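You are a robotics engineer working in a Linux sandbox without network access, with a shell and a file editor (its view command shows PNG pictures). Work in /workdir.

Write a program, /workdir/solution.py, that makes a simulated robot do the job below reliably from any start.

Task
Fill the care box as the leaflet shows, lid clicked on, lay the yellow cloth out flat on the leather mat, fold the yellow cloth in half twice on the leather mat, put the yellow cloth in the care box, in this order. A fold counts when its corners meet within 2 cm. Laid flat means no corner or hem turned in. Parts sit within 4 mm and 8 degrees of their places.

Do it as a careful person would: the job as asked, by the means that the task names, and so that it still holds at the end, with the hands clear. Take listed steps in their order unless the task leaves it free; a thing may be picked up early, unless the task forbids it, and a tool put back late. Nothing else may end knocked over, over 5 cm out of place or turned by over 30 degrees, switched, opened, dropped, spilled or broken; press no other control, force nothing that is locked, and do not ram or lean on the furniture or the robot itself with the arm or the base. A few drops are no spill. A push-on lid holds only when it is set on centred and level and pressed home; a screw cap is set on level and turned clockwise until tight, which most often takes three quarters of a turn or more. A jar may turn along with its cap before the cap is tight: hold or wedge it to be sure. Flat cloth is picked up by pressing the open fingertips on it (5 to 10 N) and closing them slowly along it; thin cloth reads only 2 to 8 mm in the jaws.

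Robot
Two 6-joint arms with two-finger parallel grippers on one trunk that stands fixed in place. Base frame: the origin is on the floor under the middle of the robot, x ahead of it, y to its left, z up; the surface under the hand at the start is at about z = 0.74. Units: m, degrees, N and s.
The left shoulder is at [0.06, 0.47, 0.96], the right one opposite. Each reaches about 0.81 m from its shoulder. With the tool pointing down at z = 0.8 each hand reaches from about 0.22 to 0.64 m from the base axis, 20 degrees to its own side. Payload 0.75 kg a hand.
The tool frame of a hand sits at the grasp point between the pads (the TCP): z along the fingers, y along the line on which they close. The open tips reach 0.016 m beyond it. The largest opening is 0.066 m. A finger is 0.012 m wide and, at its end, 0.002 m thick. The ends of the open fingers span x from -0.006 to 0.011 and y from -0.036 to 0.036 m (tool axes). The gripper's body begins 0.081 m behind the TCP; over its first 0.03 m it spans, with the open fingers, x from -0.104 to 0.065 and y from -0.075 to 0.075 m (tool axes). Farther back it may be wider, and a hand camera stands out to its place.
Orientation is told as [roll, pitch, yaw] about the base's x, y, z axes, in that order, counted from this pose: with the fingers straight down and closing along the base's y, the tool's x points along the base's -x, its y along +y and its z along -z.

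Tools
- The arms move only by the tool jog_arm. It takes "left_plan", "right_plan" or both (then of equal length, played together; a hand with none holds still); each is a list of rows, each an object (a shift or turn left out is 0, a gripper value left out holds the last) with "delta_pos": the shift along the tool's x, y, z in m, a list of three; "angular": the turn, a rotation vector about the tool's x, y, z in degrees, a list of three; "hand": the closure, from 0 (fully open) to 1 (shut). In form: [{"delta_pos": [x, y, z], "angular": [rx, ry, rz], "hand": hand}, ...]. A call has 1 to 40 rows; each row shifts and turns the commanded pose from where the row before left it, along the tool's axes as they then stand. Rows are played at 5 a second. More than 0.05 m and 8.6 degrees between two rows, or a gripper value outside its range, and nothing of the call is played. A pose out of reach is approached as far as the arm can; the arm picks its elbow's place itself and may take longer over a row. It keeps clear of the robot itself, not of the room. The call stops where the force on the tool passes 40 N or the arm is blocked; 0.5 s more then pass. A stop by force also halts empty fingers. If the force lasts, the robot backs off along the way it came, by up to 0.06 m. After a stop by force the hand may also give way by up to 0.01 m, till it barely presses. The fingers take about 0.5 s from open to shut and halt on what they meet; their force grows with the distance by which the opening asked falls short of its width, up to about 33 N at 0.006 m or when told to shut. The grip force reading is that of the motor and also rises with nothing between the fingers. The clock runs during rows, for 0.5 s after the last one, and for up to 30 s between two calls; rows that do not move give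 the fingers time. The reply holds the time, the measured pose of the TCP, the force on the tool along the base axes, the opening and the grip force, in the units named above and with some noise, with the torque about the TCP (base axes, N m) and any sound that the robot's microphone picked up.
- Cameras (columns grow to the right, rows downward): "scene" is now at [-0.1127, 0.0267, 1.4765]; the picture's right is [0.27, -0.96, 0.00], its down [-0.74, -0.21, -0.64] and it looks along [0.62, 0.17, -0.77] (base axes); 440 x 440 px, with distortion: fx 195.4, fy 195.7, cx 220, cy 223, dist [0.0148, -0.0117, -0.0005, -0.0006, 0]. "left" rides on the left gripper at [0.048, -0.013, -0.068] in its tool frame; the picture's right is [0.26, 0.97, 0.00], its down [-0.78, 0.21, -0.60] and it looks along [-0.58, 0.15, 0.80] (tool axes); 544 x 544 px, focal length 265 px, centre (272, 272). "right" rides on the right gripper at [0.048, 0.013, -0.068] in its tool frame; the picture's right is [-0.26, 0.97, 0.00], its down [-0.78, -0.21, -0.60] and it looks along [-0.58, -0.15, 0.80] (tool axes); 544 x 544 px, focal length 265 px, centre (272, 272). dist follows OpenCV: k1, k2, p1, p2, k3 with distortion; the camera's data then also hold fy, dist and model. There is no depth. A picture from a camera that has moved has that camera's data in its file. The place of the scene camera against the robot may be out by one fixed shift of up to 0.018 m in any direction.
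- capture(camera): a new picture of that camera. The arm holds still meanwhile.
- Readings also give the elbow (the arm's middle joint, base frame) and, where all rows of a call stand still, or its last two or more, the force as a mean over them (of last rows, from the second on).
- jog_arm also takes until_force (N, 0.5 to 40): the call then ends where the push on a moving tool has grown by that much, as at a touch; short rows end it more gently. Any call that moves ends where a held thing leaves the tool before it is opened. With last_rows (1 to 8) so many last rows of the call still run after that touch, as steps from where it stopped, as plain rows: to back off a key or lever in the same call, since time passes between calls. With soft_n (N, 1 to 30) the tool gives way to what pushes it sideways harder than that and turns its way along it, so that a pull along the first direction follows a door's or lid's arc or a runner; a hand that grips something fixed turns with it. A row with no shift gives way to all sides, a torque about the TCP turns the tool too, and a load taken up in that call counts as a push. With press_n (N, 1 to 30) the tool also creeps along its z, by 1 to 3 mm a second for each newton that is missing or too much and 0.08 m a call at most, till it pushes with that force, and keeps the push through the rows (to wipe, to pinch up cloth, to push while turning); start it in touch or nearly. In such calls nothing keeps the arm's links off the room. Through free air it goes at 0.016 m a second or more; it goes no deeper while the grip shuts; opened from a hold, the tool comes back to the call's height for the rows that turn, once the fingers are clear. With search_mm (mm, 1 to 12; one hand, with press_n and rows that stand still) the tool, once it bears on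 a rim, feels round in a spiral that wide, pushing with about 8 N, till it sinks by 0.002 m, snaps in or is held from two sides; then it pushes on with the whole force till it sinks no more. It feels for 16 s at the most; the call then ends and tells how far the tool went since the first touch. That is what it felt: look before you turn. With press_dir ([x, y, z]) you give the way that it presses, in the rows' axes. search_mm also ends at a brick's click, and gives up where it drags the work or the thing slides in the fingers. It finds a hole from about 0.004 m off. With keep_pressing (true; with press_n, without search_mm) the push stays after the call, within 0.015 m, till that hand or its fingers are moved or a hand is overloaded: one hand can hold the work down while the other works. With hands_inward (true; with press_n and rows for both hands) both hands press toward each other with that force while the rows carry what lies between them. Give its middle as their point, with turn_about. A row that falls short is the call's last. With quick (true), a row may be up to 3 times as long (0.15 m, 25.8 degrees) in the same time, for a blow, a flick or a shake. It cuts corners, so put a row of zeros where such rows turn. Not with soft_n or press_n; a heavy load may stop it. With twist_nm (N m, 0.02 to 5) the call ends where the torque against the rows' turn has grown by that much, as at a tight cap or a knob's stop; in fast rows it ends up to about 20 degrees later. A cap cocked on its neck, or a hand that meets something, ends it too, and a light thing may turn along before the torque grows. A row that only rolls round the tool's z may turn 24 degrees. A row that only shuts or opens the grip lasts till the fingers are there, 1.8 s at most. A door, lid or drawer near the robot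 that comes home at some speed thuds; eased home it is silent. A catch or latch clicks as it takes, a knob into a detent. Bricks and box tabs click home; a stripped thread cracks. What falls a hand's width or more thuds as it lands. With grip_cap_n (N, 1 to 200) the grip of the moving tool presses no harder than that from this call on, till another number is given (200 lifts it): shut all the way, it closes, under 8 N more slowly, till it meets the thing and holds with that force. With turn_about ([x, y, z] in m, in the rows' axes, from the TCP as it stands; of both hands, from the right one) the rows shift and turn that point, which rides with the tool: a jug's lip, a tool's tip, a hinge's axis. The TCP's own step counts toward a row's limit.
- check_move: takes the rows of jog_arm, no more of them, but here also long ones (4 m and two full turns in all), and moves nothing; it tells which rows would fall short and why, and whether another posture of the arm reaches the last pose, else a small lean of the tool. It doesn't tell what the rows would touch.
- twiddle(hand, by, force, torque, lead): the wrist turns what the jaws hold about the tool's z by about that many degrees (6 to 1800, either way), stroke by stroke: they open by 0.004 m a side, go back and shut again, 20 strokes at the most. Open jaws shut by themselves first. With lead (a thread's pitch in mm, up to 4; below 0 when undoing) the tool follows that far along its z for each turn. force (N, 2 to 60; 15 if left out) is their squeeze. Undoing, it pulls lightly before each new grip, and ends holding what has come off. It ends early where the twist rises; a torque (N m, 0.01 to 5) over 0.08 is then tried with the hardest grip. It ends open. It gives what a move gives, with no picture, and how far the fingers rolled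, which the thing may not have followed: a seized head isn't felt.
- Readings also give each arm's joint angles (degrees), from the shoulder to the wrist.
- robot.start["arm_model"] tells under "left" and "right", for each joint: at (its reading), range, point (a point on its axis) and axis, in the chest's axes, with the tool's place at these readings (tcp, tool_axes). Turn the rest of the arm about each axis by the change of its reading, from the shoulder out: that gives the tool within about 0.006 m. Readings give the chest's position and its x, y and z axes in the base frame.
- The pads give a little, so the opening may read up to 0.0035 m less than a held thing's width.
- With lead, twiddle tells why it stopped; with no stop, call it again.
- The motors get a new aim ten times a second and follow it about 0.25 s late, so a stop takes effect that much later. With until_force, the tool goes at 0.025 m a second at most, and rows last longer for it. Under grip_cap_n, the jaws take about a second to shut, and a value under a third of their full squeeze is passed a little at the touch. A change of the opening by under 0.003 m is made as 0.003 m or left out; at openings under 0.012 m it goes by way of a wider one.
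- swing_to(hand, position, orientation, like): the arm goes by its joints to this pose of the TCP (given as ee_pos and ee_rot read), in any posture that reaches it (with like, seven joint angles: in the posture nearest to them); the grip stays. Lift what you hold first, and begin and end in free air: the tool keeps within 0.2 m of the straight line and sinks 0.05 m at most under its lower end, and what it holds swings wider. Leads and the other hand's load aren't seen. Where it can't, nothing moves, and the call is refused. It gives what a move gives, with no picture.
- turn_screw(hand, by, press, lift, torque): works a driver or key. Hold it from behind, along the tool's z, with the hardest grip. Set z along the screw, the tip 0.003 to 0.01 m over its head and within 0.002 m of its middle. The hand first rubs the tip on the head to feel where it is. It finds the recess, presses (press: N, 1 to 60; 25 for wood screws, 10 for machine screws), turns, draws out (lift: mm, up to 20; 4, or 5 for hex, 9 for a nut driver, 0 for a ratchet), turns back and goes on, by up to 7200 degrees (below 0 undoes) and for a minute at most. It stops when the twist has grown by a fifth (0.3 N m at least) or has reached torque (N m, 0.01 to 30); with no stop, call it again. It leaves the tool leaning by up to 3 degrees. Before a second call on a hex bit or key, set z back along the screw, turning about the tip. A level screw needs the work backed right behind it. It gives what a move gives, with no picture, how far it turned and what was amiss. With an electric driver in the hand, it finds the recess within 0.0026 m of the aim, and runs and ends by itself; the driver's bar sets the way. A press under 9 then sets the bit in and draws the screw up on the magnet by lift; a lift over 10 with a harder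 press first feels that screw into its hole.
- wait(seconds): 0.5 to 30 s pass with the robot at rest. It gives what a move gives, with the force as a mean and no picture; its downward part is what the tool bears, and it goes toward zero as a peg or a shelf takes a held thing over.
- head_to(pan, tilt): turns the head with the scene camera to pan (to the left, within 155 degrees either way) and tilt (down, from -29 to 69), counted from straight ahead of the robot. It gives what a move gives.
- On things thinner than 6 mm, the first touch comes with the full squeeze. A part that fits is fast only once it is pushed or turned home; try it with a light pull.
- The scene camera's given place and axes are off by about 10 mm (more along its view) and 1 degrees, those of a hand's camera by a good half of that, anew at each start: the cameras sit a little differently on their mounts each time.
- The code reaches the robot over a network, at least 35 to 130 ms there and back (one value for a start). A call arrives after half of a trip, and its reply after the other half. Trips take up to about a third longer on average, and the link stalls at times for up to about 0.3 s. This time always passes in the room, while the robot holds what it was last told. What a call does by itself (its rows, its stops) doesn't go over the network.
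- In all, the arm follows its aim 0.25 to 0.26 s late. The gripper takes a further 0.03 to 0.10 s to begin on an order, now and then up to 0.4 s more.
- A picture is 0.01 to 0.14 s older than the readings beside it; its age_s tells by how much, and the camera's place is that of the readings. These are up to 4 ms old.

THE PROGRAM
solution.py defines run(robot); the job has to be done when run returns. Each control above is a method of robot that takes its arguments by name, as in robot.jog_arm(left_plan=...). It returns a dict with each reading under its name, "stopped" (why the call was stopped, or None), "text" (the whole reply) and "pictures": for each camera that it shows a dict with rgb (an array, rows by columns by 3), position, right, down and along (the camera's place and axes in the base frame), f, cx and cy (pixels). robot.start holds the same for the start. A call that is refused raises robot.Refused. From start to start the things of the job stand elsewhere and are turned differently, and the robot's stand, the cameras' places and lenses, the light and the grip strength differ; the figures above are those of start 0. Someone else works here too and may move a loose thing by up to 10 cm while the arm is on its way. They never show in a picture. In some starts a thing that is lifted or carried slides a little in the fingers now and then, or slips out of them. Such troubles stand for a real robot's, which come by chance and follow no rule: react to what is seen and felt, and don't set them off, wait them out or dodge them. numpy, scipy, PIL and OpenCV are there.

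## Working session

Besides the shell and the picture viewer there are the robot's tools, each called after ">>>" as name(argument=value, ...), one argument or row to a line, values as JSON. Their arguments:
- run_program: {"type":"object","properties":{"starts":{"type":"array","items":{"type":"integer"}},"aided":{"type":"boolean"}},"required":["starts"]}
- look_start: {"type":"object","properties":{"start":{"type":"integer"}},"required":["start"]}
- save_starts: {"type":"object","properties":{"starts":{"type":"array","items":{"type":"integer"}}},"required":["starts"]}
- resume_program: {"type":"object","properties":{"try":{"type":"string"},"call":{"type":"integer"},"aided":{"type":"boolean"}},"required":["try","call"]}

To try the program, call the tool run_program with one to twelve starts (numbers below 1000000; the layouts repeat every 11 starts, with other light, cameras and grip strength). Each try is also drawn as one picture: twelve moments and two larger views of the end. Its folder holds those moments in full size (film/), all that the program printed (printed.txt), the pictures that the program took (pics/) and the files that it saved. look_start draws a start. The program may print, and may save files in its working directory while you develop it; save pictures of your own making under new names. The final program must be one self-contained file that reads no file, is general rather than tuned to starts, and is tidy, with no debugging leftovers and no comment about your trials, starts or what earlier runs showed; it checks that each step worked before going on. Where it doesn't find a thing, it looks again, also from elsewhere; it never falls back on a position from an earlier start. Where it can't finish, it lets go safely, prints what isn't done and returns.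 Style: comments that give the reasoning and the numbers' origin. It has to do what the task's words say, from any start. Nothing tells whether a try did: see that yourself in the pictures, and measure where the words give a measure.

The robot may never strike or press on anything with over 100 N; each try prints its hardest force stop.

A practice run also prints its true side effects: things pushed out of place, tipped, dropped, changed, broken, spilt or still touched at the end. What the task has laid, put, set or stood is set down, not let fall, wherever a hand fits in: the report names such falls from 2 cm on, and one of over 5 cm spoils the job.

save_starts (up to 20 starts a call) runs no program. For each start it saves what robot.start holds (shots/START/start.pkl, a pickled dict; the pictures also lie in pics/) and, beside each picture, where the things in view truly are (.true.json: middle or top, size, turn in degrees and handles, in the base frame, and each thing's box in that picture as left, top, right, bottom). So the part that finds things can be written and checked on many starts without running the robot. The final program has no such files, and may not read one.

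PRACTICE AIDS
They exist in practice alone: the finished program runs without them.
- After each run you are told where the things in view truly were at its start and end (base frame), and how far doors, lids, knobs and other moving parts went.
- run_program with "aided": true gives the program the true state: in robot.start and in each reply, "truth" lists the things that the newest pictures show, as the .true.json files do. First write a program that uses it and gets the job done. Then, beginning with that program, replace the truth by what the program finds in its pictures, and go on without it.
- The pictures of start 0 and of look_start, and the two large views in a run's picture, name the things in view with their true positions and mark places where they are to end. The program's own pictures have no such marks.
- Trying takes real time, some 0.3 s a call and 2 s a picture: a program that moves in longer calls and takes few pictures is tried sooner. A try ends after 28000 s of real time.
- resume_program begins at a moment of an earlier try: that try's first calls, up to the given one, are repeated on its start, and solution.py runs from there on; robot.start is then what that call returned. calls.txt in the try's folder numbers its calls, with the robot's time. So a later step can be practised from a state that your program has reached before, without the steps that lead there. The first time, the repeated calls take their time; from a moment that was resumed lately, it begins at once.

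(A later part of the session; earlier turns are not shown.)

```bash
cd /workdir && ls -la . src dev | head -120 && wc -l src/*.py
```

```text
.:
total 36
drwxr-xr-x   8 agent agent 4096 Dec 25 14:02 .
drwxr-xr-x  22 root  root  4096 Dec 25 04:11 ..
drwxr-xr-x   5 agent agent 4096 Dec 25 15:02 dev
drwxr-xr-x   2 agent agent 4096 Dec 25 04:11 pics
drwxr-xr-x 197 agent agent 4096 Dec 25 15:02 runs
drwxr-xr-x  22 agent agent 4096 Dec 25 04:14 shots
-rw-r--r--   1 agent agent   78 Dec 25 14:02 solution.py
drwxr-xr-x   2 agent agent 4096 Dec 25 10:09 src
drwxr-xr-x   3 agent agent 4096 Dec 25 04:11 start0

dev:
total 9636
drwxr-xr-x 5 agent agent    4096 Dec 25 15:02 .
drwxr-xr-x 8 agent agent    4096 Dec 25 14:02 ..
drwxr-xr-x 2 agent agent    4096 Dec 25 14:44 __pycache__
-rw-r--r-- 1 agent agent    1542 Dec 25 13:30 at.py
-rw-r--r-- 1 agent agent    3120 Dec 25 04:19 base.py
-rw-r--r-- 1 agent agent     849 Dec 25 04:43 boxgeo.py
drwxr-xr-x 2 agent agent    4096 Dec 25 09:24 cal
-rw-r--r-- 1 agent agent 3741367 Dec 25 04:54 cal_edges.pkl
drwxr-xr-x 2 agent agent    4096 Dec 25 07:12 cal_old
-rwxr-xr-x 1 agent agent     308 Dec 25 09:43 cn.sh
-rw-r--r-- 1 agent agent   13510 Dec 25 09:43 ex.py
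-rw-r--r-- 1 agent agent    2748 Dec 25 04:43 fing.py
-rw-r--r-- 1 agent agent    4372 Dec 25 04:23 fit1.py
-rw-r--r-- 1 agent agent    2655 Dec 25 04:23 fit2.py
-rw-r--r-- 1 agent agent    1702 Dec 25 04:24 fit3.py
-rw-r--r-- 1 agent agent   20185 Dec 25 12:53 i_cloth_v1.txt
-rw-r--r-- 1 agent agent   21697 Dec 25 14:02 i_cloth_v2.txt
-rw-r--r-- 1 agent agent   22618 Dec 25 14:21 i_cloth_v3.txt
-rw-r--r-- 1 agent agent     996 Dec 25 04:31 ik2.py
-rw-r--r-- 1 agent agent    7070 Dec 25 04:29 kin.py
-rw-r--r-- 1 agent agent     510 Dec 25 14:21 lg.py
-rw-r--r-- 1 agent agent    3117 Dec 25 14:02 lib.py
-rw-r--r-- 1 agent agent     564 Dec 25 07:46 ls.py
-rw-r--r-- 1 agent agent 1112603 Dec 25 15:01 m.png
-rw-r--r-- 1 agent agent  775496 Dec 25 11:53 m1.png
-rw-r--r-- 1 agent agent  386286 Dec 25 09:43 m2.png
-rw-r--r-- 1 agent agent 3464283 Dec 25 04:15 m3.png
-rw-r--r-- 1 agent agent     624 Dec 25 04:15 mont.py
-rwxr-xr-x 1 agent agent     630 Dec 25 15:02 nl.sh
-rwxr-xr-x 1 agent agent     364 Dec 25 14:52 nn.sh
-rw-r--r-- 1 agent agent     836 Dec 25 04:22 ortho.py
-rw-r--r-- 1 agent agent     999 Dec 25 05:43 ov.py
-rw-r--r-- 1 agent agent     380 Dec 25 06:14 pm.py
-rw-r--r-- 1 agent agent     817 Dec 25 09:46 pp.py
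-rw-r--r-- 1 agent agent     965 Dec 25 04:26 pv.py
-rw-r--r-- 1 agent agent       0 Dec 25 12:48 queue.txt
-rw-r--r-- 1 agent agent    1242 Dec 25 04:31 sag.py
-rw-r--r-- 1 agent agent    1122 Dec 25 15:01 sc.py
-rw-r--r-- 1 agent agent     224 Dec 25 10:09 st.py
-rw-r--r-- 1 agent agent     711 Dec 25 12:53 t_all.py
-rw-r--r-- 1 agent agent    1443 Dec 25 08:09 t_box.py
-rw-r--r-- 1 agent agent     749 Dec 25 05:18 t_c.py
-rw-r--r-- 1 agent agent    1327 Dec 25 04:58 t_cal.py
-rw-r--r-- 1 agent agent    2395 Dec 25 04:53 t_cal2.py
-rw-r--r-- 1 agent agent    2126 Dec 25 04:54 t_cal3.py
-rw-r--r-- 1 agent agent     966 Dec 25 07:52 t_drag.py
-rw-r--r-- 1 agent agent    1963 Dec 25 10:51 t_eg.py
-rw-r--r-- 1 agent agent     677 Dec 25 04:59 t_f.py
-rw-r--r-- 1 agent agent     233 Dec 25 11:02 t_f2.py
-rw-r--r-- 1 agent agent    1088 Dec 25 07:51 t_flip.py
-rw-r--r-- 1 agent agent     653 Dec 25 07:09 t_i.py
-rw-r--r-- 1 agent agent     684 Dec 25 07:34 t_id.py
-rw-r--r-- 1 agent agent     832 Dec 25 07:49 t_id2.py
-rw-r--r-- 1 agent agent     741 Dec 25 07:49 t_id3.py
-rw-r--r-- 1 agent agent     896 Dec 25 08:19 t_in.py
-rw-r--r-- 1 agent agent     845 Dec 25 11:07 t_ip.py
-rw-r--r-- 1 agent agent    5437 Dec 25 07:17 t_items.py
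-rw-r--r-- 1 agent agent     463 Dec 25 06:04 t_k.py
-rw-r--r-- 1 agent agent     882 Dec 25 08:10 t_k2.py
-rw-r--r-- 1 agent agent     155 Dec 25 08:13 t_kit.py
-rw-r--r-- 1 agent agent     329 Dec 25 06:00 t_l.py
-rw-r--r-- 1 agent agent     536 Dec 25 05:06 t_o.py
-rw-r--r-- 1 agent agent    1147 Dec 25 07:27 t_p.py
-rw-r--r-- 1 agent agent    1355 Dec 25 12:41 t_pl.py
-rw-r--r-- 1 agent agent    1164 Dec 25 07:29 t_q.py
-rw-r--r-- 1 agent agent    1172 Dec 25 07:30 t_r.py
-rw-r--r-- 1 agent agent    1880 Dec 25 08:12 t_reg.py
-rw-r--r-- 1 agent agent    1066 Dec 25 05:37 t_s.py
-rw-r--r-- 1 agent agent     212 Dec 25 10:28 t_sp.py
-rw-r--r-- 1 agent agent    3323 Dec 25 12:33 t_st.py
-rw-r--r-- 1 agent agent     882 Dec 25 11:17 t_tent.py
-rw-r--r-- 1 agent agent    2123 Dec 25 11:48 t_two.py
-rw-r--r-- 1 agent agent    4121 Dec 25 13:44 t_v1.py
-rw-r--r-- 1 agent agent    1340 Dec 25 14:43 t_v2.py
-rw-r--r-- 1 agent agent     494 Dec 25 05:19 t_x.py
-rw-r--r-- 1 agent agent     461 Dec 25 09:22 t_z.py
-rw-r--r-- 1 agent agent    1578 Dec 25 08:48 tv.py

src:
total 140
drwxr-xr-x 2 agent agent  4096 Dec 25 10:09 .
drwxr-xr-x 8 agent agent  4096 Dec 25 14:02 ..
-rw-r--r-- 1 agent agent  2690 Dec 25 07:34 a_geometry.py
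-rw-r--r-- 1 agent agent 15523 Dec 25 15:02 b_motion.py
-rw-r--r-- 1 agent agent 12300 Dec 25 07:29 c_vision.py
-rw-r--r-- 1 agent agent  4133 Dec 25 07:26 d_things.py
-rw-r--r-- 1 agent agent 10586 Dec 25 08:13 d_tparts.py
-rw-r--r-- 1 agent agent  5230 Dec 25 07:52 e_survey.py
-rw-r--r-- 1 agent agent  8272 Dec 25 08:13 f_eyes.py
-rw-r--r-- 1 agent agent  5455 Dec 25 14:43 g_cloth_vision.py
-rw-r--r-- 1 agent agent 21596 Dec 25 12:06 h_kit.py
-rw-r--r-- 1 agent agent 22778 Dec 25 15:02 i_cloth.py
    99 src/a_geometry.py
   299 src/b_motion.py
   257 src/c_vision.py
    85 src/d_things.py
   197 src/d_tparts.py
   107 src/e_survey.py
   151 src/f_eyes.py
   100 src/g_cloth_vision.py
   385 src/h_kit.py
   412 src/i_cloth.py
  2092 total
```

```bash
cd /workdir && cat src/i_cloth.py
```

```text
# ----------------------------------------------------------------------------
# Handling the cloth
# ----------------------------------------------------------------------------
PRESS_REACH = 0.575      # a hand that presses needs some bend left in its arm
GATHER = 0.044           # the least opening that raises a pleat: narrower, the cloth stays flat
INSIDE = 0.011           # from a hem to the fingers' middle
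SLACK = 0.004
SQUEEZE = 15             # well over the friction of the pressed fingertips


class Cloth:
    """Lays the cloth out, folds it twice and puts it into the box."""

    def __init__(self, body, eyes):
        self.body, self.eyes = body, eyes
        self.z = eyes.mat[2] + 0.001
        # The cloth's place: on the mat's near right part, where both hands reach its sides.
        self.middle = at_height(eyes.mat, self.z) - [0.025, 0.01, 0]

    # -- single moves ------------------------------------------------------------
    def carried(self, hand, point, yaw):
        """The most upright pose with the fingertips at a point."""
        return at_tips(point, self.body.arms[hand].leaning(np.asarray(point), yaw))

    def touching(self, hand, point, yaw, least=0.0, level=True):
        """The pose with the fingertips' lowest edge on a point."""
        axes = self.body.arms[hand].leaning(point, yaw, level, least, PRESS_REACH)
        pos, axes = at_tips(point, axes)
        return pos + 0.0045 * np.clip(axes[2, 0] / 0.15, -1, 1) * axes[:, 0], axes

    def come_down(self, hand, pose, opening, within=0.001):
        body = self.body
        if body.travel(hand, *raised(pose, 0.03), opening=opening) or body.move(hand, raised(pose, 0.012), step=0.02):
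            raise Miss("the hand's way was blocked")
        body.settle(hand, within=within, tries=3)
        if body.move(hand, raised(pose, 0.001), step=0.01):
            raise Miss("the fingers met something hard")

    def holds(self, hand):
        return 0.0007 < self.body.width(hand) < 0.025

    def pinch(self, hand, pose, opening=GATHER, shift=np.zeros(3), squeeze=SQUEEZE):
        """Presses the open fingertips on the cloth and closes them slowly, while the hand shifts."""
        body = self.body
        self.come_down(hand, pose, opening)
        body.press(hand, 7, [{}] * 5)
        note("   pinch", hand, (1000 * (body.pose(hand)[0] - pose[0])).round(1), round(attitude_parts(pose[1])[1]))
        pos, axes = body.aim[hand]
        rows = body.rows(hand, [(pos + t * shift, axes) for t in np.linspace(0, 1, 8)[1:]])
        for row, width in zip(rows, np.linspace(opening, 0, 8)[1:]):
            row["hand"] = 1 - width / MAX_OPEN
        body.press(hand, 7, rows + [{}], grip_cap_n=squeeze)
        if body.width(hand) > 0.006:            # a pleat that settles reads as a slip, and ends the call
            body.press(hand, 7, [{"hand": 1.0}, {}, {}], grip_cap_n=200)
        note("   width", body.width(hand))
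        return self.holds(hand)

    def plough(self, edge, inward, thick, opening=0.05):
        """Grips all layers at an edge; a pinch from above takes only the top one.

        One finger stands still on the cloth and pins its layers.  The other, lower by
        the cloth's thickness, comes along the mat and ploughs the edge up against it.
        """
        yaw = wrap(bearing(inward) + 90, 180)
        pos, axes = self.touching("left", at_height(edge, self.z + thick / 2) + (opening / 2 - 0.005) * inward, yaw)
        turned = rot(thick / opening * np.cross(inward, UP)) @ axes
        return self.pinch("left", (pos + TIP * (axes - turned)[:, 2], turned), opening, 0.6 * opening * inward, 200)

    def rub(self, hand, force, *way, step=0.006):
        """Presses on where the hand stands, and goes on pressing through some poses."""
        body, poses = self.body, []
        body.press(hand, force + 3, [{}] * 4)   # the joints' friction may pass for a lighter touch
        for pose in way:
            poses += body.line(hand, poses[-1] if poses else body.aim[hand], pose, step, turn=6)
        body.press(hand, force, body.rows(hand, poses))

    def carry(self, *way, step=0.02):
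        """Moves the hands that hold the cloth through {hand: pose} way points."""
        body, hands = self.body, list(way[0])
        if len(hands) == 2:
            stopped = body.move_both(*way, step=step)
        else:
            stopped = body.move(hands[0], *(goal[hands[0]] for goal in way), step=step)
        if stopped or not all(self.holds(hand) for hand in hands):
            raise Miss("the cloth slipped")

    def let_go(self, hands, opening, back, rise=0.05):
        """Opens the fingers slowly, draws them out along their length, and rises upright."""
        body, plans = self.body, {}
        body.set_opening(hands, opening, 3)
        for hand in hands:
            start = pos, axes = body.aim[hand]
            out = pos - back * axes[:, 2], axes
            above = self.carried(hand, out[0] + axes @ PAD + rise * UP, attitude_parts(axes)[0])
            plans[hand] = body.rows(hand, body.line(hand, start, out, 0.01) + body.line(hand, out, above, 0.02))
        body.play(plans)
        body.set_opening(hands, MAX_OPEN, grip_cap_n=200)

    def unhand(self, hand, outward):
        """Lets go of a hem that stands up between leaning fingers.

        The lower finger backs away level, so that the hem slides down its face and is not dragged.
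        """
        body = self.body
        pos, axes = body.aim[hand]
        apart = axes[:, 1] * np.sign(axes[:, 1] @ outward)
        body.set_opening([hand], 0.012)         # opening reads as a slip, and would end the next call
        widths = np.linspace(0.012, 0.06, 6)
        rows = body.rows(hand, [(pos + w / 2 * (apart - 2 * apart[2] * UP), axes) for w in widths])
        for row, width in zip(rows, widths):
            row["hand"] = 1 - width / MAX_OPEN
        if body.play({hand: rows + [{}]}):
            body.set_opening([hand], widths[-1], 2)
        body.shift(hand, 0.05 * UP, step=0.015)
        body.set_opening([hand], MAX_OPEN, grip_cap_n=200)

    def slide(self, start, end, yaw, turn=0.0):
        """Shifts and turns the folded cloth under the open fingertips: its layers cling to each other."""
        self.come_down("left", at_tips(start + 0.002 * UP, attitude(yaw)), MAX_OPEN, within=0.002)
        self.rub("left", 3, *(at_tips(start + t * (end - start) + 0.003 * UP, attitude(yaw + t * turn)) for t in (0.5, 1)))
        self.body.shift("left", 0.04 * UP, step=0.015)

    # -- looking -----------------------------------------------------------------
    def rough_look(self, *free_hands):
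        self.body.park(*free_hands)
        return Sheet([self.eyes.shoot("scene")], Area((0.22, -0.45), (0.72, 0.68), 0.003), self.z + 0.005)

    def look(self, target, distance, height=0.0):
        """The outline from two sides, so that the fingers hide none of it."""
        self.body.park("right")
        views = [self.eyes.look("left", target - [0.1 * distance, 0, 0], 1.14 * distance, -105, tilt=12),
                 self.eyes.look("left", target, distance, 0, tilt=-4)]
        return Sheet([view for view in views if view], Area.around(target, 0.6 * distance, 0.001), self.z + height)

    def close_look(self, hand, place):
        """The corner at a place, seen from above by the hand that is to pinch it; failing that, any tip there."""
        found = []
        for turn in (0, -45, 45):
            view = self.eyes.look(hand, place, 0.22, self.body.arms[hand].outward(place) + turn)
            found += seen_corners(view, Area.around(place, 0.12, 0.0007), self.z) if view else []
            found = sorted((corner for corner in found if norm(corner.tip - place) < 0.03),
                           key=lambda corner: (not corner.square, norm(corner.tip - place)))
            if found and found[0].square:
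                break
        if not found:
            raise Miss("a corner of the cloth was lost from sight")
        return found[0]

    def corners(self, target):
        """The square corners that lie low, anticlockwise: these show at the same place from two sides."""
        hand, found, tips = "right" if target[1] < self.middle[1] - 0.16 else "left", [], []
        for turn in (-75, 0, 75):
            view = self.eyes.look(hand, target, 0.32, self.body.arms[hand].outward(target) + turn)
            seen = seen_corners(view, Area.around(target, 0.27, 0.001), self.z) if view else []
            found += [corner.tip for corner in seen if corner.square]
        for tip in found:
            if sum(norm(tip - other) < 0.008 for other in found) > 1 and all(norm(tip - other) > 0.02 for other in tips):
                tips.append(tip)
        note("   tips", [(1000 * tip[:2]).round().tolist() for tip in tips])
        return sorted(tips, key=lambda tip: bearing(tip - target))

    # -- laying out --------------------------------------------------------------
    def take(self, hand, place):
        """Pinches a corner by the hem that is to be the cloth's side.  Returns the hand's yaw against that hem."""
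        arm, corner = self.body.arms[hand], self.close_look(hand, place)
        hems = corner.hems[::-1] if hand == "left" else corner.hems
        note("   take", hand, (1000 * corner.tip[:2]).round().tolist(), corner.square, [round(bearing(h)) for h in hems])
        for along, across in (hems, hems[::-1]):            # by the other hem only if the arm has to
            point = corner.tip + (GATHER / 2 + 0.007) * along + (INSIDE + 0.002) * across
            yaw = bearing(along) + 90 * arm.sign            # this way round, the camera ends on the outside
            pose = self.touching(hand, point, yaw + 180 * (abs(wrap(yaw - arm.outward(point))) > 140))
            yaw, tilt, _ = attitude_parts(pose[1])
            if tilt < 45 and arm.reaches(*pose):
                if self.pinch(hand, pose):
                    return wrap(yaw - bearing(hems[0]))
                break
        raise Miss("a corner of the cloth was not gripped")

    def bring(self, hand, *way):
        """Carries the cloth through (point, yaw) way points."""
        self.carry(*({hand: self.carried(hand, point, yaw)} for point, yaw in way))

    def extreme(self, way, free_hand):
        """The point of the cloth that lies farthest in some direction."""
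        outline = self.rough_look(free_hand).outline
        return outline[(outline @ heading(way)).argmax()]

    def take_pair(self, left, right):
        """Takes two neighbouring corners as they lie."""
        body = self.body
        body.park("left")
        yaws = {"right": self.take("right", right)}
        if norm(left - right) < 0.26:           # it leans out of the other hand's way
            axes = attitude(attitude_parts(body.aim["right"][1])[0], 40, bearing(left - right))
            self.carry({"right": at_tips(body.fingertips("right") + 0.02 * UP, axes)})
        return {"left": self.take("left", left), **yaws}

    def find_pair(self, tip):
        """Gets hold of two neighbouring corners, however the cloth lies.

        Hung from any point, its lowest point is a corner; hung from a corner, it is the opposite
        one.  Hung between these two, the cloth is a triangle whose apex is a neighbour of both.
        """
        body, line = self.body, self.middle + [-0.05, 0.15, 0]
        if norm((tip - body.arms["left"].shoulder)[:2]) > 0.7:
            body.park("left")
            self.take("right", tip)
            self.bring("right", (body.fingertips("right") + 0.04 * UP, attitude_parts(body.aim["right"][1])[0]),
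                       (line + [-0.04, -0.32, 0.03], 0))
            self.let_go(["right"], 0.03, 0.0)
            tip = self.extreme(90, "right")
        body.park("right")
        for _ in range(3):
            self.take("left", tip)
            # It comes down on an arc about its lower end, and so stays as taut as it hung.
            arc = [line + [0, 0.42 * np.sin(t) - 0.41, 0.35 * np.cos(t) + 0.03] for t in np.linspace(0, np.pi / 2, 7)]
            self.bring("left", (body.fingertips("left") + 0.2 * UP, attitude_parts(body.aim["left"][1])[0]),
                       *((point, -45) for point in [line + [0, -0.32, 0.44], *arc, line + 0.03 * UP]))
            tip = self.extreme(-90, "right")
            note("   line", round(norm(tip - line), 3))
            if norm(tip - line) > 0.31:         # the diagonal is 0.42, of which the pinch takes 0.05
                break
            self.let_go(["left"], 0.03, 0.0)
        else:
            raise Miss("no corner of the cloth was found")
        yaws = {"right": self.take("right", tip)}
        held = {hand: body.fingertips(hand) for hand in HANDS}
        turned = {"left": -45, "right": yaws["right"] + 45}
        self.carry(*({hand: self.carried(hand, [x, held[hand][1] - aside, self.z + height], turned[hand]) for hand in HANDS}
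                     for x, aside, height in ((0.36, 0, 0.08), (0.3, 0.07, 0.26), (0.28, 0.07, 0.21), (0.42, 0.07, 0.14),
                                              (0.5, 0.07, 0.06), (0.52, 0.07, 0.025))))
        self.let_go(["left"], 0.03, 0.0)
        return {"left": self.take("left", self.extreme(180, "left")), **yaws}

    def spread(self, yaws):
        """Lifts the cloth by two neighbouring corners and lays it on the mat, towards the robot."""
        body = self.body
        note("   yaws", yaws)
        apart = CLOTH_SIDE - 2 * (INSIDE + 0.002) - SLACK
        edge = self.middle - [CLOTH_SIDE / 2, 0, 0]

        def both(ahead, height, aside=0.0, narrower=0.0):
            return {hand: self.carried(hand, edge + [ahead, aside + side * (apart - narrower) / 2, height], yaws[hand])
                    for hand, side in zip(HANDS, (1, -1))}

        aside = min(np.mean([body.fingertips(hand)[1] for hand in HANDS]) - edge[1], 0)
        self.carry({hand: raised(body.aim[hand], 0.05) for hand in HANDS},
                   both(0.065, 0.26, 0.8 * aside, 0.03), both(0.105, 0.36, 0.45 * aside, 0.01), both(0.245, 0.31), step=0.025)
        self.carry(both(0.29, 0.275), both(0.17, 0.19), both(0.05, 0.1), both(-0.018, 0.055), both(-0.04, 0.02))
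        body.set_opening(HANDS, 0.03, 2)
        body.move_both(both(-0.046, 0.03), both(-0.04, 0.08), step=0.015)
        body.set_opening(HANDS, MAX_OPEN, grip_cap_n=200)

    def draw_back(self):
        """Draws the cloth to its place by the middle of its far hem."""
        end = self.middle + [CLOTH_SIDE / 2 - 0.012, 0, 0]
        for _ in range(3):
            sheet = self.look(self.middle - [0.02, 0, 0], 0.42)
            start = sheet.edge((sheet.corners[1] + sheet.corners[2]) / 2, sheet.ahead) - 0.012 * sheet.ahead
            if norm(start - end) < 0.018 or sheet.share < 0.65:
                break
            self.come_down("left", self.touching("left", start, 0, level=False), 0.0, within=0.002)
            self.rub("left", 4, raised(self.touching("left", end, 0, level=False), 0.001))
            self.body.shift("left", 0.03 * UP, step=0.015)
            self.body.set_opening(["left"], MAX_OPEN)
        return sheet

    def is_flat(self, sheet):
        return sheet.is_rectangle(CLOTH_SIDE, CLOTH_SIDE, 0.024) and sheet.angles.max() < 112 and sheet.share > 0.93

    def lay_out(self, heaped, rounds=10):
        """Works on the cloth, from whatever state, till it lies flat at its place."""
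        direct, tried = 0, []
        for _ in range(rounds):
            try:
                sheet = self.rough_look()
                tips = self.corners(sheet.centre)
                note("rough", sheet.centre, round(sheet.share, 2))
                # A folded cloth's outline has corners that are none of its own; a heap's or a spread one's has not.
                pairs = [(left, right) for left, right in zip(tips, tips[1:] + tips[:1])
                         if (0.15 if heaped else 0.26) < norm(right - left) < 0.32 and -120 < bearing(right - left) < -10]
                if pairs and direct < 2 and (heaped or sheet.share > 0.85):
                    direct += 1
                    yaws = self.take_pair(*min(pairs, key=lambda pair: pair[0][0] + pair[1][0]))
                else:
                    fresh = [tip for tip in tips + list(sheet.corners) if all(norm(tip - other) > 0.02 for other in tried)]
                    tried.append(max(fresh[:len(tips)] or fresh or sheet.corners, key=lambda tip: tip[0] + tip[1]))
                    direct = 0
                    yaws = self.find_pair(tried[-1])
                heaped, tried = False, []
                self.spread(yaws)
                sheet = self.draw_back()
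                tell("flat", sheet)
                if self.is_flat(sheet) and abs(sheet.yaw) < 6:
                    return sheet
            except Miss as miss:
                self.recover(miss)
        raise Trouble("the cloth does not lie flat")

    def recover(self, miss):
        """Lowers what the hands still hold of the cloth, and lets go."""
        print(f"{miss}; trying again")
        body, plans = self.body, {}
        for hand in HANDS:
            if self.holds(hand):
                low = self.carried(hand, at_height(body.fingertips(hand), self.z + 0.03), attitude_parts(body.aim[hand][1])[0])
                plans[hand] = body.rows(hand, body.line(hand, body.aim[hand], low, 0.02))
        if plans:
            body.play(plans)
        body.back_off(*HANDS)

    # -- folding -----------------------------------------------------------------
    def side_grips(self, sheet):
        """The middles of the left and right sides, and the way from the right one to the left one."""
        corners = sheet.corners
        middles = {"right": (corners[0] + corners[1]) / 2, "left": (corners[2] + corners[3]) / 2}
        left = unit(middles["left"] - middles["right"])
        return sheet.edge(middles["left"], left), sheet.edge(middles["right"], -left), left

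    def drape(self, left, back=0.11, end=0.08, first=38, last=45):
        """Lifts the cloth by its middle line, and lays the two hanging halves down together.

        The hands come down on a shallow slope towards the robot, so the halves trail
        behind them and are drawn equally taut.
        """
        body, near = self.body, np.cross(UP, left)
        held = {hand: (body.fingertips(hand), body.pose(hand)[1]) for hand in HANDS}

        def both(nearer, height, lean):
            turn = rot(np.radians(lean) * np.cross(UP, near))
            return {hand: (tips + nearer * near + height * UP - TIP * turn @ axes[:, 2], turn @ axes)
                    for hand, (tips, axes) in held.items()}

        self.carry(both(0, 0.165, 8), step=0.015)
        self.carry(both(-back, 0.16, first), *(both((back + end) * t - back, 0.15 - 0.134 * t, first + (last - first) * t)
                                              for t in np.linspace(0, 1, 6)), step=0.012)
        self.let_go(HANDS, 0.02, 0.025)

    def fold_once(self, sheet):
        left_side, right_side, left = self.side_grips(sheet)
        if not (self.pinch("left", self.touching("left", left_side - INSIDE * left, bearing(-left)))
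                and self.pinch("right", self.touching("right", right_side + INSIDE * left, bearing(left), 24))):
            raise Miss("the cloth's sides were not gripped")
        self.drape(left)
        sheet = self.look(self.middle, 0.34, 0.001)
        tell("once", sheet)
        if not sheet.is_rectangle(0.48 * CLOTH_SIDE, CLOTH_SIDE, 0.022):
            raise Miss("the first fold is uneven")
        return sheet

    def fold_twice(self, sheet):
        """Takes both layers at the right end and lays them on the left end.

        A pinch from above takes the upper layer only.  So one finger stands still on
        the cloth, and the other, a little lower, ploughs both hems up from the mat.
        That leaves a pucker, which does no harm if it is far from the four corners.
        """
        body, left = self.body, sheet.left
        end = sheet.edge(sheet.corners[1] - 0.095 * sheet.ahead, -left)
        if not self.plough(end, left, 0.0035):
            raise Miss("the cloth's end was not gripped")
        start, axes = body.fingertips("left"), body.pose("left")[1]
        note("   held", (start - end) @ left - 0.005)
        goal = sheet.edge(sheet.corners[2] - 0.083 * sheet.ahead, left) - 0.034 * left + 0.016 * UP
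        way = []
        for t in np.linspace(0.1, 1, 10):
            # The strong lean in mid-air tips the loose corners over to the right side.
            turned = rot(-np.radians(np.interp(t, [0, 0.55, 0.7, 1], [0, 67, 68, 49])) * sheet.ahead) @ axes
            tips = start + (goal - start) * (1 - np.cos(np.pi * t)) / 2 + 0.09 * np.sin(np.pi * t) * UP
            way.append({"left": (tips - TIP * turned[:, 2], turned)})
        self.carry(*way, step=0.015)
        body.settle("left", within=0.002, tries=2)
        self.unhand("left", left)
        sheet = self.look(sheet.centre + 0.07 * left, 0.28, 0.004)
        tell("twice", sheet)
        if not sheet.is_rectangle(0.49 * CLOTH_SIDE, 0.49 * CLOTH_SIDE, 0.018):
            raise Miss("the second fold is uneven")
        return sheet

    def fold(self):
        for attempt in range(6):
            try:
                return self.fold_twice(self.fold_once(self.lay_out(heaped=attempt == 0)))
            except Miss as miss:
                self.recover(miss)
        raise Trouble("the cloth is not folded")

    # -- into the box ------------------------------------------------------------
    def stow(self, sheet):
        """Drags the cloth into the tray by its first fold: held at any other edge, its layers shift."""
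        tray = placed(self.eyes.find_box(), [*TRAY, BOX_FLOOR - BOX_HEIGHT])
        place = np.array([tray[0], self.middle[1] + 0.03, sheet.centre[2]])
        self.slide(sheet.centre, place, sheet.yaw, -95 - sheet.yaw)
        sheet = self.look(place, 0.28, 0.004)
        tell("turned", sheet)
        edge = sheet.edge(sheet.centre, sheet.left)
        if not self.plough(edge, -sheet.left, 0.006, 0.035):
            raise Miss("the folded cloth was not gripped")
        probe("shut")
        way = [[tray[0], edge[1] + 0.02, self.z + 0.042], tray + [0, -0.09, 0.04], tray + [0, -0.02, 0.035], tray + [0, 0.045, 0.017]]
        for point in way:
            self.carry({"left": at_tips(point, attitude(0))}, step=0.015)
            probe("in")
        self.let_go(["left"], 0.03, 0.0)
        for _ in range(3):
            sheet = self.look(tray, 0.28, tray[2] - self.z + 0.005)
            tell("stowed", sheet)
            gap = at_height(tray - sheet.centre, 0)
            if norm(gap) < 0.012:
                break
            start = sheet.centre + 0.03 * unit(gap)
            self.slide(start, start + gap, -90)
```

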